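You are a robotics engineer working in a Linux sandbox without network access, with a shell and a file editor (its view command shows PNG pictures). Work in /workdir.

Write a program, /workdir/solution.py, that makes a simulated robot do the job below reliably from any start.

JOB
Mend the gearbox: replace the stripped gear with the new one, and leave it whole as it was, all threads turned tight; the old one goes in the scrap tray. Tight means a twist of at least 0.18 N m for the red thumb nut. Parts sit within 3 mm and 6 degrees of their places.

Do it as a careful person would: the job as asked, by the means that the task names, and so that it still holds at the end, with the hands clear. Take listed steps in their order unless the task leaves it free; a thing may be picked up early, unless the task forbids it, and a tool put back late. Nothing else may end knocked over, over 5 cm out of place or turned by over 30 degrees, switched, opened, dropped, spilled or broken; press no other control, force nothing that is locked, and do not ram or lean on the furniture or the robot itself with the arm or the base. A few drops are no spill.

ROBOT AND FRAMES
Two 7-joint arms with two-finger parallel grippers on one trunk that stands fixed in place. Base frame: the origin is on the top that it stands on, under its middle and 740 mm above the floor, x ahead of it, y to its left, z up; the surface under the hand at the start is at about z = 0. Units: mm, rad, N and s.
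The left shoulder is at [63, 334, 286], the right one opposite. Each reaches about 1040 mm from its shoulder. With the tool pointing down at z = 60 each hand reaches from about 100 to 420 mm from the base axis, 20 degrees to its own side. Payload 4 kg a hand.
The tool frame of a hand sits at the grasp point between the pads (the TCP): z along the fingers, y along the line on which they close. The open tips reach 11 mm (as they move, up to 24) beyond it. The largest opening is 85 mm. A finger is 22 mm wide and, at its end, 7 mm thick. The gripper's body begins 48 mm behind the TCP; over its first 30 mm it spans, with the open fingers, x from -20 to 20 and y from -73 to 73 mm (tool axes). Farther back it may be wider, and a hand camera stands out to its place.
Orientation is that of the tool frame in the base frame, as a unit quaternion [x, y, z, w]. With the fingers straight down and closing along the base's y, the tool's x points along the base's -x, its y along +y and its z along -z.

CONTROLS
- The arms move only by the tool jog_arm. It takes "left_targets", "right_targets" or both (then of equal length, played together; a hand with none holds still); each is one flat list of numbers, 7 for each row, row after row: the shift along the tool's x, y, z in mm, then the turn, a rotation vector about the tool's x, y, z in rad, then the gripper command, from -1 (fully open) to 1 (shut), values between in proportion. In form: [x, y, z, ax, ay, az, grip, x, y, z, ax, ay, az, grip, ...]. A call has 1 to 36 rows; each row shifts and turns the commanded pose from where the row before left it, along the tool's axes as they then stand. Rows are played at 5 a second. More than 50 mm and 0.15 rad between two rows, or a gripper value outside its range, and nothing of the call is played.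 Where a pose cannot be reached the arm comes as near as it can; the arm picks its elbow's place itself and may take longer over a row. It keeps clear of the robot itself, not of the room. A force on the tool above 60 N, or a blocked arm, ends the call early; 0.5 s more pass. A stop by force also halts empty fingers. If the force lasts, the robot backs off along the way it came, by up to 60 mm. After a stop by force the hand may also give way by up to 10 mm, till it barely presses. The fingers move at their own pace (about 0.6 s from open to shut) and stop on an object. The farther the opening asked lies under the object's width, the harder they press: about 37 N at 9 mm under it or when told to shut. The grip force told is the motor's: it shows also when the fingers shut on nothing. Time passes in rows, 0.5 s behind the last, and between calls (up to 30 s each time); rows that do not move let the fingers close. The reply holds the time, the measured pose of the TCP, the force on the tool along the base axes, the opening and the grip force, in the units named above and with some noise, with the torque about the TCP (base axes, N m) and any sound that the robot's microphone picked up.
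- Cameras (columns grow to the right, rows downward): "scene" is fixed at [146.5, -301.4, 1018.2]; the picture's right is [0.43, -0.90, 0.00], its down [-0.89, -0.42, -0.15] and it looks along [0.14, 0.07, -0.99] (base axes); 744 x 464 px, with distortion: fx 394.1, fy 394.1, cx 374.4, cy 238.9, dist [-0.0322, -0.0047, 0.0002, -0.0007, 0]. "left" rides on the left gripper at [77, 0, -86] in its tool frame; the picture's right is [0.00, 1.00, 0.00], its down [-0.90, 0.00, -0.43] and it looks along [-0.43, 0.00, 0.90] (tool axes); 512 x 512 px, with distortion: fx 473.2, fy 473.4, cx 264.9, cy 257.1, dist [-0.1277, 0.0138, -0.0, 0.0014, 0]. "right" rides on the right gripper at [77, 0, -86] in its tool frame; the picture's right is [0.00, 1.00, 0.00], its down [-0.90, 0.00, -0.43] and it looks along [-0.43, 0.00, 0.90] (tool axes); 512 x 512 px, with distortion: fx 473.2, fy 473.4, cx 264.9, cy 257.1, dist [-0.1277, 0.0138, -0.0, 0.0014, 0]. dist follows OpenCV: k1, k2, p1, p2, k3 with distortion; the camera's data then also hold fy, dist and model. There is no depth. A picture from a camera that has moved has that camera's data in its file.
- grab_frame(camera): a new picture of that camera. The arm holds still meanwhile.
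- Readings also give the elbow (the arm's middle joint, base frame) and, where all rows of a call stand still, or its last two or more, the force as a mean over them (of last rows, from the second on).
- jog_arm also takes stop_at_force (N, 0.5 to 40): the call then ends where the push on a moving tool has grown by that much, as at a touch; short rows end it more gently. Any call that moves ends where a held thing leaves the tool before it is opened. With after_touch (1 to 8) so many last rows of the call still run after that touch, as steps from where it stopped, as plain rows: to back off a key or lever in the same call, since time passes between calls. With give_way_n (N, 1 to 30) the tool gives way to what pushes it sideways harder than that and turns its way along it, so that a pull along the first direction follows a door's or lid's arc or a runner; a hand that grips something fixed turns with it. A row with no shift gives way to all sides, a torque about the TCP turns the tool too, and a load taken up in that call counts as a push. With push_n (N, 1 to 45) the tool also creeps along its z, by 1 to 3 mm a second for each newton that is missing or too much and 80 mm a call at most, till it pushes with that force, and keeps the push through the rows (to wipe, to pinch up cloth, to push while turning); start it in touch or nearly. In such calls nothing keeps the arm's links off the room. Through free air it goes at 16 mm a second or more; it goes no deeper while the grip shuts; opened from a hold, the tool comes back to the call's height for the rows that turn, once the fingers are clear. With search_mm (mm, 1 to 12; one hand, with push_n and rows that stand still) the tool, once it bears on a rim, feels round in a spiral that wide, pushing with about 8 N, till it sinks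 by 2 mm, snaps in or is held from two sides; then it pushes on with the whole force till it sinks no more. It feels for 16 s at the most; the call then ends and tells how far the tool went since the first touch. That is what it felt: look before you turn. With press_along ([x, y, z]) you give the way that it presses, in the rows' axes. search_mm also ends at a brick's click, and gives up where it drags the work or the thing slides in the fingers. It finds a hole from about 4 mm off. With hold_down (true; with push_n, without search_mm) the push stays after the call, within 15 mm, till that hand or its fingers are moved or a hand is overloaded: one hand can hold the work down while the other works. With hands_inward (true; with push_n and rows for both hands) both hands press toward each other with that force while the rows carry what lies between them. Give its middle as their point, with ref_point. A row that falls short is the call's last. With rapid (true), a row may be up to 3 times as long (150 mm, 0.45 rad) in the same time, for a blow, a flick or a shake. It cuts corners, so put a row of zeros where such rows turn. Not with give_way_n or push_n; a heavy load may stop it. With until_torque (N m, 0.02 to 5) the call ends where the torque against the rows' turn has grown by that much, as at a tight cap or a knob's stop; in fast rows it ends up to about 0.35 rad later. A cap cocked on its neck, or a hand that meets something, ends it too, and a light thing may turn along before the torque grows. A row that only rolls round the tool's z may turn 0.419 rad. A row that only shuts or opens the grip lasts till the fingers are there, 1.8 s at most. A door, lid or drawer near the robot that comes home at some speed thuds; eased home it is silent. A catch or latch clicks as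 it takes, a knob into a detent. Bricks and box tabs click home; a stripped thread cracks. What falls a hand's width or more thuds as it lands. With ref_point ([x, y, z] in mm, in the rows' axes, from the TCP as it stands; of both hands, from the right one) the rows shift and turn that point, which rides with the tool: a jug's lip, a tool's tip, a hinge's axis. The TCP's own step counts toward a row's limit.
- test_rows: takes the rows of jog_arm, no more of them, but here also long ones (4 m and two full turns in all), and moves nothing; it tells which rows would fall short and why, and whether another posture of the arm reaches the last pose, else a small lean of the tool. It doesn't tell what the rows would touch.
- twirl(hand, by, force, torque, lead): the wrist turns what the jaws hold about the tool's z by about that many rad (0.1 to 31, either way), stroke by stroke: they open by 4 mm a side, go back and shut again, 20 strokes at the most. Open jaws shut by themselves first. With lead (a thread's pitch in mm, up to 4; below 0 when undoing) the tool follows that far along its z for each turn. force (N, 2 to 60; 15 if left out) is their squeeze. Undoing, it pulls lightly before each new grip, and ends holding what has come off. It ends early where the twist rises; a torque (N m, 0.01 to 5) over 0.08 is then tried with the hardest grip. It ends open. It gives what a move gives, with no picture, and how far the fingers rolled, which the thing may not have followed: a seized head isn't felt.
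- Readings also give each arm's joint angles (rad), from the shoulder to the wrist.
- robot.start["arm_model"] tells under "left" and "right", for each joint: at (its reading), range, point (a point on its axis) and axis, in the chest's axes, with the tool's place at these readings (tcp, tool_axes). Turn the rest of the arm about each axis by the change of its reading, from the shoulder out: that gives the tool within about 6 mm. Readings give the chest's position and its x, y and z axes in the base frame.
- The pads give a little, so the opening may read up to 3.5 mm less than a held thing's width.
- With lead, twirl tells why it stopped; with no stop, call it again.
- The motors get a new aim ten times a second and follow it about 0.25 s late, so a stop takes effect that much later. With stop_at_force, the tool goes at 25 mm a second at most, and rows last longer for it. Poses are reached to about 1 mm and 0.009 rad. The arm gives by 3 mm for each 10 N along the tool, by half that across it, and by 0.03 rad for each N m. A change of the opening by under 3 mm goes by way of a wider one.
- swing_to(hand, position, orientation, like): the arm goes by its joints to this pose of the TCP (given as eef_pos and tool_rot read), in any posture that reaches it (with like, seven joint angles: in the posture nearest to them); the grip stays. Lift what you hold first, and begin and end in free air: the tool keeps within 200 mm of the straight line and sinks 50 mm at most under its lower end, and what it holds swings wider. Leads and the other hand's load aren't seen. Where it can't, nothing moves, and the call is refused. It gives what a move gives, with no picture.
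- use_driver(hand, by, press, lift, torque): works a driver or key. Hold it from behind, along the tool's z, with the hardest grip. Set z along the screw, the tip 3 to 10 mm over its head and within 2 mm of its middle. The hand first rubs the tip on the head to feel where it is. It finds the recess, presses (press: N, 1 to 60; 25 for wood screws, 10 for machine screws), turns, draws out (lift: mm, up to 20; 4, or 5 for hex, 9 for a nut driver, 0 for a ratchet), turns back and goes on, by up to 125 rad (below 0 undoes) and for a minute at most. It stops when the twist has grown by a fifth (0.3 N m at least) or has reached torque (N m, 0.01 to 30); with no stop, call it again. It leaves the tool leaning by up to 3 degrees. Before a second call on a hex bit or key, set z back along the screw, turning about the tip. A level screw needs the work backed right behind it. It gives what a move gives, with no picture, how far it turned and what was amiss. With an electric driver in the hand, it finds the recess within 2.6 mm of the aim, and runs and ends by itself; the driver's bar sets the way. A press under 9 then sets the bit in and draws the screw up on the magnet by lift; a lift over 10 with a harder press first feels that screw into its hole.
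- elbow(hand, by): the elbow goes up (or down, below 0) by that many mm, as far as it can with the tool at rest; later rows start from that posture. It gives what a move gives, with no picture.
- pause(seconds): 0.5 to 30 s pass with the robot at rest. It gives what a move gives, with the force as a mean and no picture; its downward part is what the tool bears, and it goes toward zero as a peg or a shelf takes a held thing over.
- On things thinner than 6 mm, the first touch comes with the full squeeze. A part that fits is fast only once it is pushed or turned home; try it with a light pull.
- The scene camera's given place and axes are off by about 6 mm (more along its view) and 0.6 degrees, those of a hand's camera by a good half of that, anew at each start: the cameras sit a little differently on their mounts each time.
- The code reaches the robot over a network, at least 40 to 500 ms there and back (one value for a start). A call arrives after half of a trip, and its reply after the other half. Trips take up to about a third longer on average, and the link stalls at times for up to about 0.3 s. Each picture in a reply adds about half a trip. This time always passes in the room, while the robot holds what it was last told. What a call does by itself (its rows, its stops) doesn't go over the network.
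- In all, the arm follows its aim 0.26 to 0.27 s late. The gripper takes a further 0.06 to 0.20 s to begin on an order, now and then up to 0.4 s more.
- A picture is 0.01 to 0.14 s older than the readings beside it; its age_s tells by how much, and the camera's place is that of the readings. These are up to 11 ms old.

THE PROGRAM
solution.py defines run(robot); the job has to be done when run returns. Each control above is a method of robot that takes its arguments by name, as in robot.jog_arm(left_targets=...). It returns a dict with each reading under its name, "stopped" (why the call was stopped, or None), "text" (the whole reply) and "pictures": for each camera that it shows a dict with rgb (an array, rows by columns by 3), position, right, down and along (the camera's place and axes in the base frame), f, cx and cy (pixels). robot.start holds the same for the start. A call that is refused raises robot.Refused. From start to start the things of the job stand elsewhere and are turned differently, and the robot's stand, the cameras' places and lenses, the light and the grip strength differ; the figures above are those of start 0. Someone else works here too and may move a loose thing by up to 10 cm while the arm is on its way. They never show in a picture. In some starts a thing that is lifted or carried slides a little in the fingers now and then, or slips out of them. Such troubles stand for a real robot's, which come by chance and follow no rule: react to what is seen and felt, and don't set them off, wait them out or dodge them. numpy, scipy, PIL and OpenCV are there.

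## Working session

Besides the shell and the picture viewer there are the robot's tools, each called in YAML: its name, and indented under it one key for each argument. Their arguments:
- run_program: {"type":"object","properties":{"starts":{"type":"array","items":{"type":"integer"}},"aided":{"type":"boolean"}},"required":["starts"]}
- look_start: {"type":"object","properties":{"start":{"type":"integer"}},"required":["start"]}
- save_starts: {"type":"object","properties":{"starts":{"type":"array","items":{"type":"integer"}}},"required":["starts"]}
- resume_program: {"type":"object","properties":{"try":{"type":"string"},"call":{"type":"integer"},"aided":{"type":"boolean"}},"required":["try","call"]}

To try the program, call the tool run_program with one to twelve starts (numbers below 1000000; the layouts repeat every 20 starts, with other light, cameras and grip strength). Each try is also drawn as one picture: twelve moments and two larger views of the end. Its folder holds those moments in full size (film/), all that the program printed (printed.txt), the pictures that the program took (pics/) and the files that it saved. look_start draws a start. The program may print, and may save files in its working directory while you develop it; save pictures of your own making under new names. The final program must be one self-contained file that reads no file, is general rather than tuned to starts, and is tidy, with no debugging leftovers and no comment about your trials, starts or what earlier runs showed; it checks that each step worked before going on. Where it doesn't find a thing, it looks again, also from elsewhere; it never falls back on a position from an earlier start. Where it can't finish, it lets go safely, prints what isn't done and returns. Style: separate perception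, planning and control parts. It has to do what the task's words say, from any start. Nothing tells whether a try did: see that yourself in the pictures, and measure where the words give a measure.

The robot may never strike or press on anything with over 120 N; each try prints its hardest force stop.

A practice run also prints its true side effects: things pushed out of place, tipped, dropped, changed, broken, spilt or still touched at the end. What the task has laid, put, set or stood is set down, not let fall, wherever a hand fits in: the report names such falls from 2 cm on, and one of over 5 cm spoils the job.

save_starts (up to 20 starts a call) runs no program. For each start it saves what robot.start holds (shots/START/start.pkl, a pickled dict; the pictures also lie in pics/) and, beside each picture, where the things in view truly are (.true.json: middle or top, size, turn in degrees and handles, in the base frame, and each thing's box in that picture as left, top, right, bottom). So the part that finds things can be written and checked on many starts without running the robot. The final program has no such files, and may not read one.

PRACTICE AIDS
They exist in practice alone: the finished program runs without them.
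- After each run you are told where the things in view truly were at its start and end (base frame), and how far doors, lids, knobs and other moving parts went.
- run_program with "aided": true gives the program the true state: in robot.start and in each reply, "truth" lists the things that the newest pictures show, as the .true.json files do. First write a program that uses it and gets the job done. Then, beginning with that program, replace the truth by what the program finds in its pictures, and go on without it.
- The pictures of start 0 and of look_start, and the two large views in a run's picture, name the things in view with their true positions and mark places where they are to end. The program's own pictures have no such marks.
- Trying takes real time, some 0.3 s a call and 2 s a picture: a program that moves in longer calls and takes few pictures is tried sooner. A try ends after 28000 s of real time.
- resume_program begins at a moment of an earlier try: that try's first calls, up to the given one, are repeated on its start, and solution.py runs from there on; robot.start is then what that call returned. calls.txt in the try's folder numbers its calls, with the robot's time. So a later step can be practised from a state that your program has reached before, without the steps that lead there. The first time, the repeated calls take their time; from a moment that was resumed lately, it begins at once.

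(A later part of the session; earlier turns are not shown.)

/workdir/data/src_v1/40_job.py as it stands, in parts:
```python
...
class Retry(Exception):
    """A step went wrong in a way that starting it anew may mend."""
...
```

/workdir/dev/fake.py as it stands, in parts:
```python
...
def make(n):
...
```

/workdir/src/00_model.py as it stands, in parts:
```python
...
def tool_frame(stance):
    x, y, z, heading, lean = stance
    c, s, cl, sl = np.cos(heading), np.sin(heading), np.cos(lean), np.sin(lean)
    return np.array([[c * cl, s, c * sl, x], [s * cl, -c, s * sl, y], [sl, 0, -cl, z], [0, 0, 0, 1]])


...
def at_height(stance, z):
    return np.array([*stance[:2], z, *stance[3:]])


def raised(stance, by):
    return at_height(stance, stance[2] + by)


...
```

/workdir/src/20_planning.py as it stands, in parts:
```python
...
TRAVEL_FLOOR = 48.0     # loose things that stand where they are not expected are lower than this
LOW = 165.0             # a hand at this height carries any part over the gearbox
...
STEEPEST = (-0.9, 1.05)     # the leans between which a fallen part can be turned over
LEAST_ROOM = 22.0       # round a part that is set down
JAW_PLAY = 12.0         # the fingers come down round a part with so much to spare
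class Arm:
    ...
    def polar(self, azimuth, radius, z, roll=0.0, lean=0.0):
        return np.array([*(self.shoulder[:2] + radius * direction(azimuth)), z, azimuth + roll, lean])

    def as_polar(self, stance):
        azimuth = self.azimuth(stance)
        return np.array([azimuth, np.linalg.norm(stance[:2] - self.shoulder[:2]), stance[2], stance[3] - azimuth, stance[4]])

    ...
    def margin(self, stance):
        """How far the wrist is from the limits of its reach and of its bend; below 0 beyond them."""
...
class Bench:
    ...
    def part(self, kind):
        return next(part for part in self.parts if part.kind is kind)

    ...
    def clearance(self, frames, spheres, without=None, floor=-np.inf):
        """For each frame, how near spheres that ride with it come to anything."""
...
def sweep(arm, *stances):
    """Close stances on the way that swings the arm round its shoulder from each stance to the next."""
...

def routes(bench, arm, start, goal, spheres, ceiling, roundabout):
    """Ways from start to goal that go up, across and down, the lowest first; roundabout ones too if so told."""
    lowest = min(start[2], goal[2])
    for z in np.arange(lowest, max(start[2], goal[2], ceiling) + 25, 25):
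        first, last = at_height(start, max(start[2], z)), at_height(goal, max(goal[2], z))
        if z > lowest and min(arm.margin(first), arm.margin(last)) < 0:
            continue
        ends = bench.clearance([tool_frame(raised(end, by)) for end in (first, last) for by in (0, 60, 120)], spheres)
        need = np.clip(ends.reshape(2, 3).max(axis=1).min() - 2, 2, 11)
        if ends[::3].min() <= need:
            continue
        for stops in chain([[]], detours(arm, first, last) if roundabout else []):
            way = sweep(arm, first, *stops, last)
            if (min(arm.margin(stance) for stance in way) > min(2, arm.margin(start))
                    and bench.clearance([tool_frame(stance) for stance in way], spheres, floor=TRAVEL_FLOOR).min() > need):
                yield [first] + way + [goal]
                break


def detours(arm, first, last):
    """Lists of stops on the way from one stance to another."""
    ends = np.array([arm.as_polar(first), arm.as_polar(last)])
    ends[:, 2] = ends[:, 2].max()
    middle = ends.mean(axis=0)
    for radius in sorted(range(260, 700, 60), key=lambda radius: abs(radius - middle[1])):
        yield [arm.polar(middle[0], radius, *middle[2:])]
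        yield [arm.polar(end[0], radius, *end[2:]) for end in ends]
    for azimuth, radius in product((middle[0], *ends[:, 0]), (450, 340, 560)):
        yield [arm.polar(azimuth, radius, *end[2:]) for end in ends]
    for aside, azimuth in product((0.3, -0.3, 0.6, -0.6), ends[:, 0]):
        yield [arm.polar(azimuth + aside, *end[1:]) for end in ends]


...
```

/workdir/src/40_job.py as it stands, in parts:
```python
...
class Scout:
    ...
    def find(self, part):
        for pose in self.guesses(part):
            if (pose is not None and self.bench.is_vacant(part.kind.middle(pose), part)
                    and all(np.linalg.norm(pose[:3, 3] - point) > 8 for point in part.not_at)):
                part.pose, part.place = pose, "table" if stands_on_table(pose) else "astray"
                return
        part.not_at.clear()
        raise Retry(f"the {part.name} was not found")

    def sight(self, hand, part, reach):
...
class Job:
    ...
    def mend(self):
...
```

```bash
cd /workdir; cat src/12_survey.py src/13_search.py; cat dev/fake.py dev/mk.sh dev/watch.py dev/logging_wrap.py dev/lg.py
```

```text
def pose_through(model, seen):
    """The upright pose that brings the model's points nearest to the seen ones."""
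    model, seen = (np.asarray(points)[:, 0] + 1j * np.asarray(points)[:, 1] for points in (model, seen))
    yaw = np.angle(np.vdot(model - model.mean(), seen - seen.mean()))
    origin = seen.mean() - model.mean() * np.exp(1j * yaw)
    return upright(origin.real, origin.imag, 0, yaw)


def footprints(view, colour, z, least=12):
    """The patches of a colour, laid on the plane at height z: middle, sides and yaw of the box round each."""
    for outline in view.blobs(colour, least):
        if view.inside(outline, 2).all():
            middle, sides, degrees = cv2.minAreaRect(view.on_plane(outline, z)[:, :2].astype(np.float32))
            turn = TURN / 4 * (sides[1] > sides[0])
            yield np.array(middle), sorted(sides, reverse=True), np.radians(degrees) + turn


def find_gearbox(views):
    """The gearbox's rough pose, from red patches that stand as its three nuts do; or None."""
    spots = np.array([middle for view in views for middle, sides, _ in footprints(view, "red", NUT_TOPS[0, 2] - 4)
                      if sides[1] > 17 and sides[0] < 48]).reshape(-1, 2)
    best, most = None, 0
    span = np.linalg.norm(STUDS[2] - STUDS[0])
    for first, second in permutations(spots, 2):
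        if abs(np.linalg.norm(first - second) - span) > 14:
            continue
        pose = pose_through(STUDS[[0, 2]], [first, second])
        near = np.linalg.norm(carried(pose, NUT_TOPS)[:, None, :2] - spots, axis=2) < 15
        if near.any(axis=1).all() and near.sum() > most:
            studs, found = np.nonzero(near)
            best, most = pose_through(STUDS[studs], spots[found]), near.sum()
    return best


def find_tray(views):
    """The tray's pose, from the pictures that show all of its rim; or None."""
    found = [(middle, yaw, view.scale_at((*middle, 0))) for view in views
             for middle, sides, yaw in footprints(view, "yellow", TRAY[2], 300)
             if abs(sides[0] - TRAY[0]) < 16 and abs(sides[1] - TRAY[1]) < 16]
    if not found:
        return None
    middle, yaw, _ = max(found, key=lambda sighting: sighting[2])
    return upright(*middle, 0, yaw)


def nut_top(view, seat, reach):
    """The pixel of the middle of the top of a nut that stands within reach of the seat; or None."""
    if len(Outline.circle(10, NUT.height).shown(view, seat)) < 12:
        return None
    pose = recognise(view, NUT, seat, reach)
    return None if pose is None else view.project(carried(pose, (0, 0, NUT.height)))


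def calibrate(camera, views, box, box_is_exact):
    """Finds how the camera sits on its mount, and the gearbox's exact pose, from views of the nuts.
    Gives that pose, or None if the views don't settle it."""
    trust = np.full(4, 10.0) if box_is_exact else np.array([0, 0, 1 / 3, 0])
    expected = np.array([*box[:3, 3], yaw_of(box) * 100])
    for reach in (14, 2):
        seen = [(view, i, nut_top(view, box @ upright(*stud, NUT_SEAT), reach))
                for view in views for i, stud in enumerate(STUDS)]
        seen = [(view, i, pixel) for view, i, pixel in seen if pixel is not None]
        if len(seen) < (6 if box_is_exact else 10) or len({i for _, i, _ in seen}) < 3:
            break

        def errors(p):
            mount, tops = rigid(p[:3], p[3:6] / 500), carried(upright(*p[6:9], p[9] / 100), NUT_TOPS)
            misses = [view.project(tops[i], view.given @ mount) - pixel for view, i, pixel in seen]
            return np.concatenate([*misses, p[:6] / 10, (p[6:] - expected) * trust])

        fit = least_squares(errors, [*np.zeros(6), *expected], loss="soft_l1", f_scale=0.5)
        camera.mount, box = rigid(fit.x[:3], fit.x[3:6] / 500), upright(*fit.x[6:9], fit.x[9] / 100)
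    else:
        camera.calibrated = np.median(np.abs(fit.fun[:2 * len(seen)])) < 0.8
    if not camera.calibrated:
        camera.mount = np.eye(4)
    return box if camera.calibrated else None


class TableMap:
    """How high things may stand: whatever a picture shows bare table behind is empty, and so is all above it."""

    CELL, TOP = 8.0, 288.0
    CORNER, SHAPE = np.array([-280.0, -1120.0]), (145, 280)

    def __init__(self):
        self.cells = self.CORNER + self.CELL * np.moveaxis(np.indices(self.SHAPE), 0, -1)
        self.height = np.full(self.SHAPE, self.TOP)
        self._known = {}

    def carve(self, view):
        doubt = 5 if view.camera.calibrated else 13
        bare = cv2.erode(view.mask("table").astype(np.uint8), cv2.getStructuringElement(cv2.MORPH_ELLIPSE, (doubt, doubt)))
        for z in np.arange(0, self.TOP, 2 * self.CELL):
            open_question = self.height > z
            cells = self.cells[open_question]
            empty = view.at(bare, np.column_stack([cells, np.full(len(cells), z)]))
            if empty.any():
                self.height[open_question] = np.where(empty, z, self.height[open_question])
                self._known = {}

    def leave_out(self, solid, margin):
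        """Forgets a thing that is modelled by itself."""
        self.height[solid.flat_distance(self.cells) < margin] = 0
        self._known = {}

    def _cells_to(self, height):
        """For each cell, how many cells away the nearest thing is that may be higher than this."""
        if height not in self._known:
            self._known[height] = distance_transform_edt(np.pad(self.height <= height, 1))[1:-1, 1:-1].astype(np.float32)
        return self._known[height]

    def _sample(self, grid, points):
        index = (points - np.append(self.CORNER, 0)[:points.shape[-1]]) / self.CELL
        return map_coordinates(grid, np.moveaxis(index, -1, 0), order=1, mode="nearest")

    def room_around(self, points, height):
        """How far points of the table are from the nearest thing that may be higher than this."""
        return (self._sample(self._cells_to(height), points[..., :2]) - 0.5) * self.CELL

    def to_wall(self, points):
        """How far points are from the table's edges ahead of the robot, where a wall may stand."""
        if "wall" not in self._known:
            bare = cv2.morphologyEx((self.height == 0).astype(np.uint8), cv2.MORPH_OPEN, np.ones((7, 7), np.uint8))
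            _, labels, stats, _ = cv2.connectedComponentsWithStats(bare, connectivity=4)
            table = self.cells[labels == 1 + np.argmax(stats[1:, cv2.CC_STAT_AREA])]
            ways = direction(np.radians(cv2.minAreaRect(table.astype(np.float32))[2]) + np.arange(4) * TURN / 4)
            ways = ways[ways[:, 0] > 0.5].T
            self._known["wall"] = ((table @ ways).max(axis=0) - self.cells @ ways).min(axis=-1)
        return self._sample(self._known["wall"], points[..., :2])

    def distance(self, points):
        """How far points of the room are from the nearest thing."""
        if "space" not in self._known:
            layers = np.arange(self.TOP / self.CELL + 15, dtype=np.float32)
            space = np.full((*self.SHAPE, len(layers)), np.inf, np.float32)
            for top in np.unique(self.height[self.height > 0]):
                over = np.maximum(layers + 1 - int(top / self.CELL), 0)
                np.minimum(space, np.hypot(self._cells_to(top - 1)[..., None], over), out=space)
            self._known["space"] = space
        return (self._sample(self._known["space"], points) - 0.5) * self.CELL


def patches(view, kind, solids):
    """The patches that have a part's colour and size and that the solids don't account for.
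    Gives each as its pixels, with the point where the part's middle would be if it lay on the table."""
    alike = [solid for solid in solids if solid.colour == kind.colour]
    for outline in view.blobs(kind.colour, besides=alike):
        middle, radius = cv2.minEnclosingCircle(view.on_plane(outline, kind.height / 2)[:, :2].astype(np.float32))
        if 0.5 * kind.radius < radius < 1.5 * kind.reach + 3:
            yield outline, np.array([*middle, kind.height / 2])


def sightings(view, kind, solids):
    """Points where the view may show a part of this kind, among bare table and known things.
    Gives each with the share of its surroundings that is bare table."""
    known = view.mask("table") | view.drawn(*(solid.corners() for solid in solids))
    round_about = Outline.circle(kind.reach + 8, 0).points
    return [(point, view.at(view.mask("table"), point + round_about).mean())
            for _, point in patches(view, kind, solids) if view.at(known, point + round_about).mean() > 0.6]


def agreed(views, kind, pose, reach, solids, swing=0.15):
    """The most poses of a standing part, one from each view, that agree; none unless two do."""
    poses = [recognise(view, kind, pose, reach, solids, swing) for view in views]
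    poses = [pose for pose in poses if pose is not None]
    limit = 1.5 if all(view.camera.calibrated for view in views) else 12
    groups = [[other for other in poses if np.linalg.norm((other - pose)[:3, 3]) < limit] for pose in poses]
    return max((group for group in groups if len(group) > 1), key=len, default=[])


def find_on_axis(views, part, solids):
    """The pose of a part that stands, at any height, on its own shaft or studs; or None."""
    heights = np.arange(part.seat[2, 3], STUD_TOP + 4 if part.kind in (NUT, COVER) else SHAFT_TOP + 2, 1.5)
    groups = [agreed(views, part.kind, upright(*part.seat[:2, 3], z, yaw_of(part.seat)), 2, solids) for z in heights]
    groups = [group for group in groups if group]
    if not groups:
        return None
    return min(groups, key=lambda group: np.std(group, axis=0)[:2, 3].sum() - len(group))[0]


def fit_silhouettes(views, kind, point, solids):
    """The pose, in any attitude, of a part near the point, from the convex hulls of its patches; or None."""
    ways, rims = direction(np.arange(24) * TURN / 24).T, kind.rims(24) - kind.height / 2 * UP
    seen = []
    for view in views:
        near = [(np.linalg.norm(middle - point), outline) for outline, middle in patches(view, kind, solids)]
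        distance, outline = min(near, key=lambda item: item[0], default=(np.inf, None))
        if distance < 45 + kind.reach:
            seen.append((view, (outline @ ways).max(axis=0) + 0.5))
    if len(seen) < 2:
        return None

    def pose_at(values, attitude):
        return rigid(values[:3]) @ attitude @ rigid(rotvec=(*values[3:] / 20, 0))

    def errors(values, attitude):
        points = carried(pose_at(values, attitude), rims)
        spare = np.concatenate([((view.project(points) @ ways).max(axis=0) - hull) / view.scale_at(values[:3])
                                for view, hull in seen])
        lowest = points[:, 2].min()
        return np.append(spare * np.where(spare > 0, 0.7, 1), [3 * min(lowest, 0), 4 * np.tanh(lowest / 2)])

    attitudes = [rigid(), rigid(rotvec=(np.pi, 0, 0))]
    attitudes += [upright(0, 0, 0, yaw) @ rigid(rotvec=(0, np.pi / 2, 0)) for yaw in np.arange(6) * TURN / 6]
    fits = [(least_squares(errors, [*point, 0, 0], loss="soft_l1", f_scale=0.5, max_nfev=30, args=(start,)), start)
            for start in attitudes[:1 if kind is COVER else None]]
    fit, attitude = min(fits, key=lambda item: item[0].cost)
    pose = pose_at(fit.x, attitude)
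    if kind.reversible and tilt_of(pose) > np.pi / 2:
        pose = pose @ rigid(rotvec=(np.pi, 0, 0))
    return pose @ upright(0, 0, -kind.height / 2) if np.median(np.abs(fit.fun)) < 1.0 else None


def locate(views, kind, point, solids):
    """The pose of a part near the point, however it lies; or None if the views show none."""
    rough = fit_silhouettes(views, kind, point, solids)
    if rough is not None and kind is NUT and tilt_of(rough) > np.pi / 3:
        return rough
    x, y, z = (point if rough is None else kind.middle(rough)) - kind.height / 2 * UP
    for height in (0, z) if z > 4 else (0,):
        poses = agreed(views, kind, upright(x, y, height), 14 if rough is None else 8, solids, swing=np.pi)
        if poses:
            return upright(*np.mean(poses, axis=0)[:2, 3], height, yaw_of(poses[0]))
    if rough is not None and (kind is COVER or tilt_of(rough) < STANDING):
        return upright(x, y, max(z, 0.5))
    return rough


def shows_tray(view, tray):
    """Whether the view bears out that the tray still stands at this pose."""
    edge = np.array([point for t in np.linspace(-1, 1, 9) for point in ((t, -1), (t, 1), (-1, t), (1, t))])
    half = np.array(TRAY[:2]) / 2
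    inner, outer = (carried(tray, np.column_stack([edge * (half + grown), np.full(len(edge), z)]))
                    for grown, z in ((-10, TRAY[2]), (28, TRAY[2])))
    amiss = view.at(view.mask("table"), inner).sum() + view.at(view.mask("yellow"), outer).sum()
    return amiss < 3 and view.at(view.mask("yellow"), inner).sum() > 3
import S; from S import *; from load import load,ALL,sheet
import sys,time,pickle,traceback,os
class Fake:
    class Refused(Exception): pass
    def __init__(s,start):
        s.start=start; s.t=0; s.pose={k:rigid(start[k+'_eef_pos'],Rotation.from_quat(start[k+'_tool_rot']).as_rotvec()) for k in ('left','right')}
        s.w={'left':85.,'right':85.}; s.job=None; s.trail=[]; s.turn=0; s.last=None; s.mz=0; s.calls=0; s.on={}
    def rep(s,stopped=None,fz=0):
        r=dict(stopped=stopped,text='',t=s.t); s.calls+=1
        for h in s.job.hands:
            k=h.side; P=s.pose[k]; st=np.array([*P[:3,3],bearing(P[:2,1])+TURN/4,np.arctan2(P[2,0],-P[2,2])]); wr=h.arm.wrist(st); al=wr-h.arm.shoulder
            up=np.cross(al,np.cross(UP,al)); roll=wrap(st[3]-h.arm.azimuth(st))
            r.update({k+'_eef_pos':P[:3,3].copy(),k+'_tool_rot':Rotation.from_matrix(P[:3,:3]).as_quat(),k+'_moment':[0,0,s.mz],k+'_ft_force':[0,0,0],k+'_gripper_width':s.w[k],k+'_joint angles':[0]*6+[roll*h.arm.roll_sign],k+'_elbow':h.arm.shoulder+al/2+200*up/np.linalg.norm(up)})
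        return r
    def pause(s,seconds): s.t+=.8; return s.rep()
    def jog_arm(s,left_targets=None,right_targets=None,stop_at_force=None,until_torque=None,**k):
        side='left' if left_targets else 'right'; rows=np.reshape(left_targets or right_targets,(-1,7)); h=[h for h in s.job.hands if h.side==side][0]
        assert len(rows)<=36; s.t+=.8; load=h.hold and h.hold.part
        for r in rows:
            if np.linalg.norm(r[:3])>50 or (np.linalg.norm(r[3:6])>.15 and (np.abs(r[[0,1,3,4]]).max()>0 or abs(r[5])>.419)): print('REFUSED',r); raise s.Refused(str(r))
        for r in rows:
            P0=s.pose[side]; P=P0@rigid(r[:3],r[3:6]); s.t+=max(.2,np.linalg.norm(r[:3])/25 if stop_at_force else 0)
            w=(1-r[6])/2*85; near=min((p for p in s.job.bench.parts if p.pose is not None),key=lambda p:np.linalg.norm(carried(p.pose,(0,0,p.kind.grip_height))-carried(P,(0,0,24))),default=Part(NUT,None))
            s.w[side]=max(w,h.hold.width if h.hold else near.kind.grip_width if near.pose is None or tilt_of(near.pose)<STANDING else 2*near.kind.radius)
            if load:
                L=P@h.hold.pose; onseat=np.linalg.norm(L[:2,3]-load.seat[:2,3])<2; T=s.job.bench.tray; low=carried(L,load.kind.rims(12))[:,2].min()
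                if stop_at_force and P[2,3]<P0[2,3]:
                    floor=(79 if load.kind is NUT else load.seat[2,3]) if onseat else 4 if np.linalg.norm(L[:2,3]-T[:2,3])<40 else 0
                    if low<floor:
                        P[2,3]+=floor-low; s.pose[side]=P
                        if onseat: s.on[load]=35
                        return s.rep("row's line")
                if load.kind is NUT and r[6]==1 and onseat and low<81:
                    s.on[load]=s.on.get(load,0)-r[5]; s.mz=np.clip(-s.on[load]*.7,0,.33); s.on[load]=max(s.on[load],-.5)
                    if until_torque and s.mz>.12: s.pose[side]=P; return s.rep('torque')
                    if stop_at_force and P[2,3]>P0[2,3] and s.on[load]<34.6: return s.rep("row's line")
            s.pose[side]=P; s.trail.append(P[:3,3].copy())
        return s.rep()
    def test_rows(s,left_targets=None,right_targets=None):
        assert len(left_targets or right_targets)<=36*7,len(left_targets or right_targets)/7
        s.calls+=1; return dict(text='every row is in reach')
    def elbow(s,**k): return s.rep()
def make(n):
    d=load(n); F=Fake(d['start']); J=F.job=Job(F); B=J.bench; H={h.side:h for h in J.hands}; C=J.scout
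    cams={'scene':C.scene_camera,**{k:h.camera for k,h in H.items()}}
    vs=[View(p['pic'],cams[p['cam']],p['tool'],p['width']) for p in d['pics']]; vs[12:12]=[View(d['start']['pictures']['scene'],cams['scene'])]
    sc=iter(vs[12:14]); C.scene=lambda:C.noted(next(sc))
    def pano(h):
        r=vs[:6] if h.side=='left' else vs[6:12]
        for v in r: B.map.carve(v)
        az,rad=h.arm.as_polar(h.stance)[:2]; h.move(h.arm.polar(az,np.clip(rad,330,420),HIGH)); return r
    C.panorama=pano; cnt={'left':0,'right':0}
    for h in J.hands:
        def look(h=h):
            cnt[h.side]+=1; own=[v for v in vs[14:] if v.camera is h.camera] or [v for v in vs if v.camera is h.camera]; return own[cnt[h.side]%len(own)]
        h.look=look
    g=d['truth']['new gear']
    def fng(views):
        gear=B.part(NEW_GEAR); c=list(C.clues(gear,views)); pass
        gear.pose,gear.place=upright(*g['centre'][:2],0,np.radians(g['yaw'])),'table'; C.close_views(gear.pose[:3,3]); B.map.leave_out(Solid(gear.pose,0,28),20)
    C.find_new_gear=fng; C.sight=lambda *a:None; J.handler.see_hold=lambda h:h.hold.pose; S.shows_tray=lambda *a:True
    return F,J,d
def dry(n):
    F,J,d=make(n); B=J.bench; A=J.handler
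    marks=[]; lg=A.let_go; co=A.close_on; log=[]
    def let_go(h,place,z): p=h.hold.part; log.append('^%d>%s/%.2f'%(max(q[2] for q in F.trail[F.mark:]),place[:2],h.stance[4])); lg(h,place,z); marks.append(p.kind.solids(p.pose))
    def close_on(h,p,o,*a): co(h,p,o,*a); F.mark=len(F.trail); log.append('|%s %s'%(p.kind.name[:3],h.side[0]))
    A.let_go,A.close_on=let_go,close_on; t0=time.time()
    try: J.mend(); J.withdraw()
    except Exception: print(traceback.format_exc()[-600:])
    print(n,J.hands[0].side,'sim %.0f calls %d cpu %.0f'%(F.t,F.calls,time.time()-t0),' '.join(log).replace('/0.00',''),flush=True)
    k=5; im=cv2.resize(cv2.applyColorMap((B.map.height/288*255).astype(np.uint8),cv2.COLORMAP_BONE),None,fx=k,fy=k,interpolation=0)
    X=np.moveaxis(np.indices(im.shape[:2]),0,-1)/k*8+B.map.CORNER-4
    for sol in B.solids()+sum(marks,[]): im[np.abs(sol.flat_distance(X))<1.5]=(255,200,0)
    im[np.abs(B.map.to_wall(X))<2]=(255,0,0)
    tr=((np.array(F.trail)[:,1::-1]-B.map.CORNER[::-1]+4)/8*k).astype(np.int32)
    for a,b in zip(tr,tr[1:]):
        if np.linalg.norm(a-b)<40: cv2.line(im,tuple(a.tolist()),tuple(b.tolist()),(0,200,0),1)
    return im[::-1,::-1][50:,100:-100]
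if __name__=='__main__':
    ims=[dry(int(n)) for n in sys.argv[2:]]; sheet(ims,2,0.7,sys.argv[1])
#!/bin/bash
cd /workdir; cat src/*.py dev/logging_wrap.py "$@" > solution.py; python3 -c "import ast;ast.parse(open('solution.py').read())" && wc -l solution.py

NAMES={NUT:'red thumb nut',COVER:'clear gearbox cover',LONG_SLEEVE:'long sleeve',SHORT_SLEEVE:'short sleeve',ORANGE_GEAR:'orange output gear',GREEN_GEAR:'green gear',NEW_GEAR:'new gear',OLD_GEAR:'stripped gear'}
def tr(kind,near):
    c=[t for t in STATE['truth'] if t['name']==NAMES[kind] and 'centre' in t]
    if not c: return ''
    t=min(c,key=lambda t:np.linalg.norm(np.array(t['centre'])-near)); return 'TRUE %s y%s t%s'%(t['centre'],t['yaw'],t['tilt'])
_sight=Scout.sight
def sight(self,hand,part,reach):
    before=part.pose
    try: _sight(self,hand,part,reach)
    finally: say('      seen' if part.pose is not before else '      UNSEEN',part.name,part.place,'d',(part.pose-before)[:2,3],brief(part.pose),tr(part.kind,part.pose[:3,3]))
Scout.sight=sight
_see=Handler.see_hold
def see_hold(hand):
    r=_see(hand); ch=None if r is None else np.linalg.inv(hand.hold.pose)@r
    say('      hold',hand.hold.part.name,'w',hand.width,'UNSEEN' if r is None else 'd %s dyaw %.2f'%((r-hand.hold.pose)[:2,3],np.degrees(yaw_of(ch))),brief(hand.load_pose),tr(hand.hold.part.kind,hand.load_pose[:3,3])); return r
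Handler.see_hold=staticmethod(see_hold)
_twist=Hand.twist; TW=[]
def twist(self,point):
    r=_twist(self,point); TW.append('%.2f(%s)'%(r,tr(NUT,point+[0,0,9]).split(' y')[-1].split('.')[0])); return r
Hand.twist=twist
_tighten=Threader.tighten
def tighten(self,*a):
    TW.clear()
    try: return _tighten(self,*a)
    finally: say('      twists',*TW,'turned %.1f'%a[0].hold.part.turned)
Threader.tighten=tighten
trace(Scout,'survey','measure_gearbox','find_new_gear','find','find_tray_again','close_views')
trace(Handler,'pick_up','park','scrap','put_aside','turn_over','insert')
trace(Threader,'unscrew','screw_on','tighten','start_thread','approach')
trace(Hand,'press')
trace(Job,'bring')
trace(None,'locate','find_on_axis','fit_silhouettes','shows_tray')
_run,_init=run,Job.__init__
def init(self,robot): _init(self,robot); STATE['job']=self
Job.__init__=init
_mend=Job.mend
def mend(self):
    try: _mend(self)
    except Exception: say(traceback.format_exc()); raise
Job.mend=mend
def run(robot):
    _run(Spy(robot)); J=STATE['job']
    say('main',J.hands[0].side,'calibrated',[h.camera.calibrated for h in J.hands],'real',time.time()-STATE['real'])


# ---- development only: logging
import pickle, time, traceback, functools
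np.set_printoptions(precision=1, suppress=True, linewidth=220)
LOG=open('log.txt','w'); PICS=open('pics.pk','wb'); STATE=dict(t=0,calls=0,truth=[],tag='',job=None,real=time.time(),n=0)
def say(*a): print('%6.1f #%d'%(STATE['t'],STATE['calls']),*a,file=LOG,flush=True)
class Spy:
    def __init__(s,r): s.r=r; s.start=r.start; s.Refused=r.Refused
    def __getattr__(s,name):
        f=getattr(s.r,name)
        def call(**k):
            STATE['calls']+=1
            rep=f(**k); STATE['t']=rep.get('t',STATE['t']); STATE['truth']=rep.get('truth',[])
            if name=='grab_frame':
                p=dict(rep['pictures'][k['camera']]); p['rgb']=cv2.imencode('.png',p['rgb'])[1]; J=STATE['job']
                h=[h for h in J.hands if h.side==k['camera']]; h=h[0] if h else None
                pickle.dump(dict(n=STATE['n'],tag=STATE['tag'],cam=k['camera'],pic=p,truth=STATE['truth'],t=STATE['t'],tool=h and h.pose,width=h and h.width,mount=h and h.camera.mount,box=J.bench.box,
                    load=h and h.hold and h.hold.part.name,held=h and h.hold and h.hold.pose,tray=J.bench.tray,parts=[(q.kind.name,q.place,q.pose) for q in J.bench.parts]),PICS); PICS.flush(); STATE['n']+=1
            elif name=='test_rows':
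                if 'every row' not in rep['text']: say('   test_rows:',rep['text'][:150])
            elif rep.get('stopped') or 'sound' in rep['text'] or 'short' in rep['text'] or 'leant' in rep['text']:
                side='left' if 'left_targets' in k or k.get('hand')=='left' else 'right'
                say('   reply',np.array(rep[side+'_eef_pos']),'F',np.array(rep[side+'_ft_force']),'w',rep[side+'_gripper_width'],' | '.join(l for l in rep['text'].split('\n') if not l.startswith(('left_','right_','chest','t:','left joints','right joints'))).split('; the commanded')[0].replace('the force on the tool changed by as much as was asked','touch')[:230])
            return rep
        return call
def brief(x):
    if isinstance(x,Hand): return x.side
    if isinstance(x,Part): return x.kind.name+'<%s %s>'%(x.place,'' if x.pose is None else brief(x.pose))
    if isinstance(x,np.ndarray) and x.shape in ((3,),(5,)): return str(x)
    if isinstance(x,Kind): return x.name
    if isinstance(x,Option): return 'opt%s h%.2f l%.2f c%.1f'%(x.stance[:3],x.stance[3],x.stance[4],x.cost)
    if isinstance(x,np.ndarray) and x.shape==(4,4): return 'pose%s y%.1f t%.1f'%(x[:3,3],np.degrees(yaw_of(x)),np.degrees(tilt_of(x)))
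    if isinstance(x,(float,np.floating)): return '%.2f'%x
    if isinstance(x,(str,int,bool,np.bool_,type(None))): return str(x)
    if isinstance(x,(list,tuple)) and len(x)<4: return '['+','.join(brief(y) for y in x)+']'
    return '.'
def trace(cls,*names):
    for name in names:
        def wrapd(f,name):
            @functools.wraps(f)
            def g(*a,**k):
                old=STATE['tag']; STATE['tag']=old+'/'+name+''.join(':'+x.kind.name for x in a if isinstance(x,Part))
                try: r=f(*a,**k)
                except Exception as e: say('  '*old.count('/')+name,*[b for b in map(brief,a) if b!='.'],'RAISED',repr(e)[:150]); raise
                finally: STATE['tag']=old
                say('  '*old.count('/')+name,*[b for b in map(brief,a) if b!='.'],'->',brief(r)); return r
            return g
        if cls is None: globals()[name]=wrapd(globals()[name],name)
        else:
            g=wrapd(getattr(cls,name),name); setattr(cls,name,staticmethod(g) if isinstance(cls.__dict__[name],staticmethod) else g)
"""digest of the logs of a run: only what is out of the ordinary"""
import sys,glob,re,os
for d in sorted(glob.glob(f'/workdir/runs/{sys.argv[1]}_start*'),key=lambda d:int(d.split('start')[1])):
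    if len(sys.argv)>2 and d.split('start')[1] not in sys.argv[2:]: continue
    if not os.path.exists(d+'/log.txt'): print(d,'no log'); continue
    print('==',os.path.basename(d)); L=open(d+'/log.txt').read().split('\n'); last=''
    for l in L:
        odd=any(k in l for k in ('RAISED','UNSEEN','press','find ','find_on','locate','turn_over','put_aside','find_tray','False','sound','left the tool','short by','Error','main ','File','INJECT'))
        m=re.search(r'(seen|hold) .* d \[ *(\S+) +(\S+) *\]',l)
        if m and max(abs(float(m.group(2))),abs(float(m.group(3))))>(2.5 if m.group(1)=='seen' else 1.1): odd=True
        if 'reply' in l and 'touch' not in l and 'torque grew' not in l: odd=True
        if 'twists' in l:
            v=[float(x.split('(')[0]) for x in l.split('twists')[1].split('turned')[0].split()]
            if not v or max(v)<0.29: odd=True
        if 'test_rows' in l: odd=False
        if 'locate new gear' in l and float(l.split()[0])<450 and 'None' not in l: odd=False
        if 'RAISED' in l:
            e=l.split('RAISED')[1]
            if e==last: continue
            last=e
        else: last=''
        if odd: print(re.sub(r' +',' ',l)[:200])
```

```bash
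cd /workdir/dev; cat S.py; (python3 fake.py a.png 13 10 > f1.txt 2>&1 &) ; python3 fake.py b.png 11 6 > f2.txt 2>&1; sleep 5; cat f1.txt f2.txt
```

```text
import glob
for _f in sorted(glob.glob('/workdir/src/*.py')): exec(compile(open(_f).read(),_f,'exec'))
np.set_printoptions(precision=2,suppress=True,linewidth=200)
13 right sim 1064 calls 552 cpu 22 |thu r ^274>ta |thu r ^137>ta |thu r ^137>ta |cov r ^137>ta |lon r ^127>ta |sho r ^120>ta |ora r ^143>ta |gre r ^128>ta |str r ^128>tr |new r ^131>se/0.35 |gre r ^128>se |ora r ^143>se |lon r ^127>se |sho r ^120>se |cov r ^137>se |thu r ^137>se |thu r ^137>se |thu r ^137>se
10 right sim 1041 calls 556 cpu 22 |thu r ^275>ta |thu r ^137>ta |thu r ^137>ta |cov r ^137>ta |lon r ^127>ta |sho r ^120>ta |ora r ^143>ta |gre r ^128>ta |str r ^129>tr/-0.12 |new r ^128>se |gre r ^128>se |ora r ^143>se |lon r ^127>se |sho r ^120>se |cov r ^137>se |thu r ^137>se |thu r ^137>se |thu r ^137>se
11 left sim 995 calls 530 cpu 18 |thu l ^137>ta |thu l ^137>ta |thu l ^137>ta |cov l ^137>ta |lon l ^127>ta |sho l ^120>ta |ora l ^143>ta |gre l ^128>ta |str l ^130>tr/0.24 |new l ^128>se |gre l ^128>se |ora l ^143>se |lon l ^127>se |sho l ^120>se |cov l ^137>se |thu l ^137>se |thu l ^199>se |thu l ^137>se
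6 left sim 1005 calls 535 cpu 19 |thu l ^137>ta |thu l ^137>ta |thu l ^137>ta |cov l ^176>ta |lon l ^127>ta |sho l ^120>ta |ora l ^143>ta |gre l ^128>ta |str l ^129>tr/-0.12 |new l ^128>se |gre l ^128>se |ora l ^143>se |lon l ^127>se |sho l ^120>se |cov l ^181>se |thu l ^137>se |thu l ^137>se |thu l ^137>se
```

View /workdir/dev/a.png

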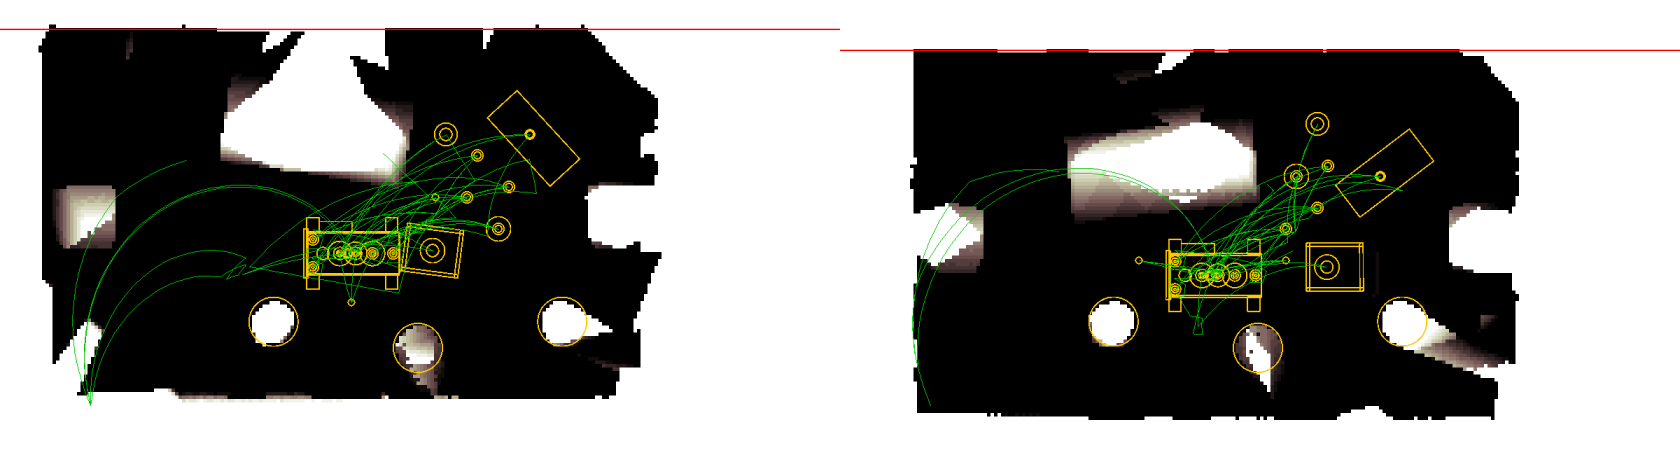

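```bash
cd /workdir; ls runs/024_start13 runs/024_start13/film | head -40
```

```text
runs/024_start13:
calls.txt
film
film.png
log.txt
pics
pics.pk
printed.txt
solution.py

runs/024_start13/film:
00_0s.png
01_89s.png
02_243s.png
03_597s.png
04_886s.png
05_1275s.png
06_1903s.png
07_2233s.png
08_2669s.png
09_3120s.png
10_3559s.png
11_3802s.png
```

```bash
cd /workdir/dev; cat > q1.py <<'E'
from fake import *
def go(n):
    F,J,d=make(n); B=J.bench; M=J.mover
    w=M.ways
    def ways(hand,options,spheres):
        if hand.hold:
            options=list(islice(options,12))
            print('start',hand.stance,'polar',hand.arm.as_polar(hand.stance),'clear',B.clearance([tool_frame(raised(hand.stance,z)) for z in (0,25,50,100,150)],spheres),'margin',hand.arm.margin(hand.stance))
            for r in np.arange(-2.5,2.6,.5):
                p=hand.arm.as_polar(hand.stance); p[3]=r; s=hand.arm.polar(*p); print(r,B.clearance([tool_frame(s)],spheres),end=' | ')
            print()
            for o in options:
                print(o.stance,hand.arm.as_polar(o.stance),B.clearance([tool_frame(at_height(o.stance,137))],spheres),len(list(routes(B,hand.arm,hand.stance,o.hover,spheres,LOW,True))))
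            raise SystemExit
        return w(hand,options,spheres)
    M.ways=ways
    try: J.mend()
    except SystemExit: pass
for n in (13,10): go(n)
E
python3 q1.py
```

```text
start [183.9  240.08 137.23   2.16   0.  ] polar [  1.36 583.41 137.23   0.8    0.  ] clear [ 4.57  4.57  4.57  4.57 31.84] margin 129.94005046219706
-2.5 [29.01] | -2.0 [29.01] | -1.5 [29.01] | -1.0 [29.01] | -0.5 [24.8] | 0.0 [28.53] | 0.5 [12.4] | 1.0 [-3.68] | 1.5 [3.77] | 2.0 [19.11] | 2.5 [25.26] | 
[ 344.01 -112.     29.33    0.65    0.  ] [  0.65 358.11  29.33   0.     0.  ] [40.] 0
[ 344.01 -112.     29.33    0.15    0.  ] [  0.65 358.11  29.33  -0.5    0.  ] [40.] 0
[ 416.01 -136.     29.33    0.5     0.  ] [  0.5  405.53  29.33   0.     0.  ] [40.] 0
[ 416.01 -136.     29.33   -0.      0.  ] [  0.5  405.52  29.33  -0.5    0.  ] [40.] 0
[ 368.01 -184.     29.33    0.44    0.  ] [  0.44 340.95  29.33   0.     0.  ] [40.] 0
[ 368.01 -184.     29.33   -0.06    0.  ] [  0.44 340.95  29.33  -0.5    0.  ] [40.] 0
[344.01 -40.    29.33   0.3    0.  ] [  0.8  405.98  29.33  -0.5    0.  ] [39.79] 0
[344.   -39.99  29.33   1.8    0.  ] [  0.8  405.98  29.33   1.     0.  ] [40.] 0
[104.01 152.    29.33   0.48   0.  ] [  1.48 484.02  29.33  -1.     0.  ] [40.] 0
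[103.99 152.    29.33   2.98   0.  ] [  1.48 484.02  29.33   1.5    0.  ] [40.] 0
[ 488.01 -136.     29.33    0.43    0.  ] [  0.43 470.02  29.33   0.     0.  ] [40.] 0
[ 488.01 -136.     29.33   -0.07    0.  ] [  0.43 470.01  29.33  -0.5    0.  ] [40.] 0
start [133.71 189.29 137.23   1.83   0.  ] polar [  1.43 524.58 137.23   0.4    0.  ] clear [ 3.8   3.8   3.8   3.8  31.47] margin 186.41888905255735
-2.5 [29.04] | -2.0 [29.04] | -1.5 [29.04] | -1.0 [29.04] | -0.5 [29.04] | 0.0 [17.] | 0.5 [0.98] | 1.0 [10.82] | 1.5 [25.97] | 2.0 [29.04] | 2.5 [29.04] | 
[ 320.01 -135.99   30.02    0.64    0.  ] [  0.64 324.39  30.02  -0.     0.  ] [40.] 0
[ 320.01 -136.     30.02    0.14    0.  ] [  0.64 324.39  30.02  -0.5    0.  ] [40.] 0
[ 392.01 -159.99   30.02    0.47    0.  ] [  0.47 372.96  30.02  -0.     0.  ] [40.] 0
[ 392.   -159.99   30.02    0.97    0.  ] [  0.47 372.96  30.02   0.5    0.  ] [40.] 0
[295.99 -63.99  30.02   1.85   0.  ] [  0.85 355.61  30.02   1.     0.  ] [40.] 0
[296.01 -64.    30.02  -0.15   0.  ] [  0.85 355.62  30.02  -1.     0.  ] [40.] 0
[200.   272.01  30.02   1.34   0.  ] [  1.34 618.15  30.02  -0.     0.  ] [23.06] 0
[200.01 272.01  30.02   0.84   0.  ] [  1.34 618.15  30.02  -0.5    0.  ] [25.06] 0
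[224.   -63.99  30.02   1.52   0.  ] [  1.02 312.53  30.02   0.5    0.  ] [40.] 0
[223.99 -63.99  30.02   2.02   0.  ] [  1.02 312.53  30.02   1.     0.  ] [40.] 0
[368.01 -88.    30.02   0.17   0.  ] [  0.67 391.69  30.02  -0.5    0.  ] [29.79] 0
[368.01 -88.    30.02  -0.33   0.  ] [  0.67 391.69  30.02  -1.     0.  ] [29.18] 0
```

```bash
cd /workdir; python3 - <<'E'
p='src/20_planning.py'; s=open(p).read()
old=s[s.index('def routes('):s.index('def detours(')]
new='''def routes(bench, arm, start, goal, spheres, ceiling, roundabout):
    """Ways from start to goal that go up, across and down, the lowest first; roundabout ones too if so told.
    They keep a berth from everything, except near an end that has no such room."""
    lowest = min(start[2], goal[2])
    for z in np.arange(lowest, max(start[2], goal[2], ceiling) + 25, 25):
        first, last = at_height(start, max(start[2], z)), at_height(goal, max(goal[2], z))
        if z > lowest and min(arm.margin(first), arm.margin(last)) < 0:
            continue
        ends = bench.clearance([tool_frame(raised(end, by)) for end in (first, last) for by in (0, 30, 60)], spheres)
        least = np.clip(ends.reshape(2, 3).max(axis=1) - 2, 2, BERTH)
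        if (ends[::3] <= least).any():
            continue
        for stops in chain([[]], detours(arm, first, last) if roundabout else []):
            way = sweep(arm, first, *stops, last)
            growth = 2 * np.arange(len(way))
            need = np.minimum(least[0] + growth, least[1] + growth[::-1]).clip(max=BERTH)
            if (min(arm.margin(stance) for stance in way) > min(2, arm.margin(start))
                    and (bench.clearance([tool_frame(stance) for stance in way], spheres, floor=TRAVEL_FLOOR) > need).all()):
                yield [first] + way + [goal]
                break


'''
s=s.replace(old,new).replace('LEAST_ROOM = 22.0 ','BERTH = 11.0            # that a travelling hand keeps from everything\nLEAST_ROOM = 22.0 ')
open(p,'w').write(s)
E
cd dev; (python3 fake.py a.png 13 10 0 1 4 5 > f1.txt 2>&1 &) ; python3 fake.py b.png 11 6 7 8 9 16 > f2.txt 2>&1; sleep 15; cat f1.txt f2.txt
```

```text
13 right sim 1063 calls 552 cpu 22 |thu r ^137>ta |thu r ^137>ta |thu r ^137>ta |cov r ^137>ta |lon r ^127>ta |sho r ^120>ta |ora r ^143>ta |gre r ^128>ta |str r ^128>tr |new r ^131>se/0.35 |gre r ^128>se |ora r ^143>se |lon r ^127>se |sho r ^120>se |cov r ^137>se |thu r ^137>se |thu r ^137>se |thu r ^137>se
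10 right sim 1040 calls 556 cpu 21 |thu r ^137>ta |thu r ^137>ta |thu r ^137>ta |cov r ^137>ta |lon r ^127>ta |sho r ^120>ta |ora r ^143>ta |gre r ^128>ta |str r ^129>tr/-0.12 |new r ^128>se |gre r ^128>se |ora r ^143>se |lon r ^127>se |sho r ^120>se |cov r ^137>se |thu r ^137>se |thu r ^137>se |thu r ^137>se
0 left sim 986 calls 528 cpu 18 |thu l ^137>ta |thu l ^137>ta |thu l ^137>ta |cov l ^137>ta |lon l ^127>ta |sho l ^120>ta |ora l ^143>ta |gre l ^128>ta |str l ^130>tr/0.24 |new l ^130>se/-0.24 |gre l ^128>se |ora l ^143>se |lon l ^127>se |sho l ^120>se |cov l ^137>se |thu l ^137>se |thu l ^137>se |thu l ^137>se
1 left sim 1044 calls 548 cpu 16 |thu l ^137>ta |thu l ^137>ta |thu l ^137>ta |cov l ^137>ta |lon l ^127>ta |sho l ^120>ta |ora l ^143>ta |gre l ^128>ta |str l ^128>ta |str r ^97>tr |new l ^128>se |gre l ^128>se |ora l ^143>se |lon l ^127>se |sho l ^120>se |cov l ^137>se |thu l ^137>se |thu l ^137>se |thu l ^137>se
4 left sim 1216 calls 584 cpu 16 |thu l ^137>ta |thu l ^137>ta |thu l ^139>ta/0.24 |cov l ^137>ta |lon l ^127>ta |sho l ^120>ta |ora l ^143>ta |gre l ^128>ta |str l ^128>ta |str r ^147>tr |new l ^128>se |gre l ^128>se |ora l ^143>se |lon l ^127>se |sho l ^120>se |cov l ^137>se |thu l ^137>se |thu l ^137>se |thu l ^139>se/0.24
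5 left sim 1053 calls 551 cpu 30 |thu l ^137>ta |thu l ^137>ta |thu l ^137>ta |cov l ^137>ta |lon l ^127>ta |sho l ^120>ta |ora l ^143>ta |gre l ^128>ta |str l ^128>ta |str r ^99>tr/0.24 |new l ^128>se |gre l ^128>se |ora l ^143>se |lon l ^127>se |sho l ^120>se |cov l ^137>se |thu l ^137>se |thu l ^137>se |thu l ^137>se
11 left sim 996 calls 530 cpu 18 |thu l ^137>ta |thu l ^137>ta |thu l ^137>ta |cov l ^137>ta |lon l ^127>ta |sho l ^120>ta |ora l ^143>ta |gre l ^128>ta |str l ^130>tr/0.24 |new l ^128>se |gre l ^128>se |ora l ^143>se |lon l ^127>se |sho l ^120>se |cov l ^137>se |thu l ^137>se |thu l ^137>se |thu l ^137>se
6 left sim 1005 calls 535 cpu 19 |thu l ^137>ta |thu l ^137>ta |thu l ^137>ta |cov l ^176>ta |lon l ^127>ta |sho l ^120>ta |ora l ^143>ta |gre l ^128>ta |str l ^129>tr/-0.12 |new l ^128>se |gre l ^128>se |ora l ^143>se |lon l ^127>se |sho l ^120>se |cov l ^181>se |thu l ^137>se |thu l ^137>se |thu l ^137>se
7 right sim 1008 calls 530 cpu 18 |thu r ^137>ta |thu r ^137>ta |thu r ^137>ta |cov r ^137>ta |lon r ^127>ta |sho r ^120>ta |ora r ^143>ta |gre r ^128>ta |str r ^129>tr/-0.12 |new r ^128>se |gre r ^128>se |ora r ^143>se |lon r ^127>se |sho r ^120>se |cov r ^137>se |thu r ^137>se |thu r ^137>se |thu r ^137>se
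8 left sim 1219 calls 588 cpu 15 |thu l ^137>ta |thu l ^137>ta |thu l ^139>ta/0.24 |cov l ^137>ta |lon l ^127>ta |sho l ^120>ta |ora l ^143>ta |gre l ^128>ta |str l ^128>ta |str r ^97>tr |new l ^128>se |gre l ^128>se |ora l ^143>se |lon l ^127>se |sho l ^120>se |cov l ^137>se |thu l ^137>se |thu l ^137>se |thu l ^139>se/0.24
9 right sim 1006 calls 529 cpu 17 |thu r ^137>ta |thu r ^137>ta |thu r ^137>ta |cov r ^137>ta |lon r ^127>ta |sho r ^120>ta |ora r ^143>ta |gre r ^128>ta |str r ^129>tr/-0.12 |new r ^128>se |gre r ^128>se |ora r ^143>se |lon r ^127>se |sho r ^120>se |cov r ^137>se |thu r ^137>se |thu r ^137>se |thu r ^137>se
16 right sim 1008 calls 544 cpu 18 |thu r ^137>ta |thu r ^137>ta |thu r ^137>ta |cov r ^137>ta |lon r ^127>ta |sho r ^120>ta |ora r ^143>ta |gre r ^128>ta |str r ^128>tr |new r ^128>se |gre r ^128>se |ora r ^143>se |lon r ^127>se |sho r ^120>se |cov r ^137>se |thu r ^137>se |thu r ^137>se |thu r ^137>se
```

```bash
cd /workdir; python3 - <<'E'
p='src/40_job.py'; s=open(p).read()
s=s.replace('''        part.not_at.clear()
        raise Retry(f"the {part.name} was not found")''','''        part.not_at.clear()
        part.setbacks += 2
        raise Retry(f"the {part.name} was not found")''')
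open(p,'w').write(s)
E
dev/mk.sh dev/watch.py
```

```text
2151 solution.py
```

run_program:
  starts: [13,16]
  aided: true

```text
start 13: the program ran to its end; ended at 1795 s after 1116 calls; force stops 0; side effects: none; picture: runs/025_start13/film.png
truly, at the start (base frame, mm): new gear middle [163.0, 407.0, 10.0], turned 110.0 degrees; green gear middle [215.0, 142.0, 42.0], turned -90.0 degrees; orange output gear middle [215.0, 104.0, 64.0], turned -90.0 degrees; long sleeve middle [215.0, 179.0, 54.0], turned -90.0 degrees; clear gearbox cover middle [215.0, 148.0, 82.0], turned -90.0 degrees; red thumb nut middle [183.0, 240.0, 81.0], turned -90.0 degrees; red thumb nut middle [215.0, 56.0, 81.0], turned -90.0 degrees; stripped gear middle [217.0, 179.0, 31.0], turned -90.0 degrees; scrap tray top [221.0, -37.0, 4.0], turned 82.0 degrees; leaflet middle [492.0, 232.0, 133.0], turned -99.0 degrees; small stock bin middle [300.0, 735.0, 35.0], turned -90.0 degrees; scrap tray middle [221.0, -37.0, 18.0], turned 82.0 degrees
truly, at the end (base frame, mm): new gear middle [215.0, 179.0, 31.0], turned 77.0 degrees; green gear middle [215.0, 142.0, 42.0], turned -83.0 degrees; orange output gear middle [215.0, 104.0, 64.0], turned 143.0 degrees; long sleeve middle [215.0, 179.0, 54.0], turned -133.0 degrees; short sleeve middle [215.0, 142.0, 59.0], turned -90.0 degrees; clear gearbox cover middle [216.0, 149.0, 81.0], turned -90.0 degrees; red thumb nut middle [183.0, 240.0, 81.0], turned -18.0 degrees; red thumb nut middle [247.0, 240.0, 81.0], turned -80.0 degrees; red thumb nut middle [215.0, 56.0, 81.0], turned -86.0 degrees; stripped gear middle [224.0, -35.0, 14.0], turned -132.0 degrees; scrap tray top [221.0, -37.0, 4.0],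 turned 82.0 degrees; scrap tray middle [221.0, -37.0, 18.0], turned 82.0 degrees; leaflet middle [492.0, 232.0, 133.0], turned -99.0 degrees
Trying again: the orange gear is not in the fingers.
Done: the new gear is in, the nuts are tight, and the stripped gear is in the scrap tray.

start 16: the program ran to its end; ended at 1816 s after 1025 calls; force stops 0; side effects: none; picture: runs/025_start16/film.png
truly, at the start (base frame, mm): new gear middle [418.0, 166.0, 10.0], turned 135.0 degrees; green gear middle [253.0, 161.0, 42.0], turned -135.0 degrees; orange output gear middle [225.0, 134.0, 64.0], turned -135.0 degrees; long sleeve middle [278.0, 186.0, 54.0], turned -135.0 degrees; short sleeve middle [253.0, 161.0, 59.0], turned -135.0 degrees; clear gearbox cover middle [257.0, 165.0, 82.0], turned -135.0 degrees; red thumb nut middle [299.0, 252.0, 81.0], turned -135.0 degrees; red thumb nut middle [344.0, 207.0, 81.0], turned -135.0 degrees; red thumb nut middle [192.0, 100.0, 81.0], turned -135.0 degrees; stripped gear middle [280.0, 185.0, 31.0], turned -135.0 degrees; scrap tray top [161.0, 4.0, 4.0], turned 35.0 degrees; leaflet middle [488.0, -18.0, 133.0], turned -125.0 degrees; scrap tray middle [161.0, 4.0, 18.0], turned 35.0 degrees
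truly, at the end (base frame, mm): new gear middle [279.0, 187.0, 31.0], turned 72.0 degrees; green gear middle [253.0, 161.0, 42.0], turned -148.0 degrees; orange output gear middle [225.0, 133.0, 64.0], turned -128.0 degrees; long sleeve middle [278.0, 187.0, 54.0], turned -113.0 degrees; short sleeve middle [253.0, 160.0, 59.0], turned -158.0 degrees; clear gearbox cover middle [257.0, 165.0, 81.0], turned -135.0 degrees; red thumb nut middle [299.0, 252.0, 81.0], turned -178.0 degrees; red thumb nut middle [344.0, 207.0, 81.0], turned -128.0 degrees; red thumb nut middle [192.0, 100.0, 81.0], turned -120.0 degrees; stripped gear middle [162.0, 8.0, 14.0], turned -122.0 degrees; scrap tray top [161.0, 4.0, 4.0], turned 35.0 degrees; leaflet middle [488.0, -18.0, 133.0], turned -125.0 degrees; scrap tray middle [161.0, 4.0, 18.0], turned 35.0 degrees
Trying again: the thumb nut is not where it was.
Trying again: the thumb nut slid in the fingers.
Done: the new gear is in, the nuts are tight, and the stripped gear is in the scrap tray.
```

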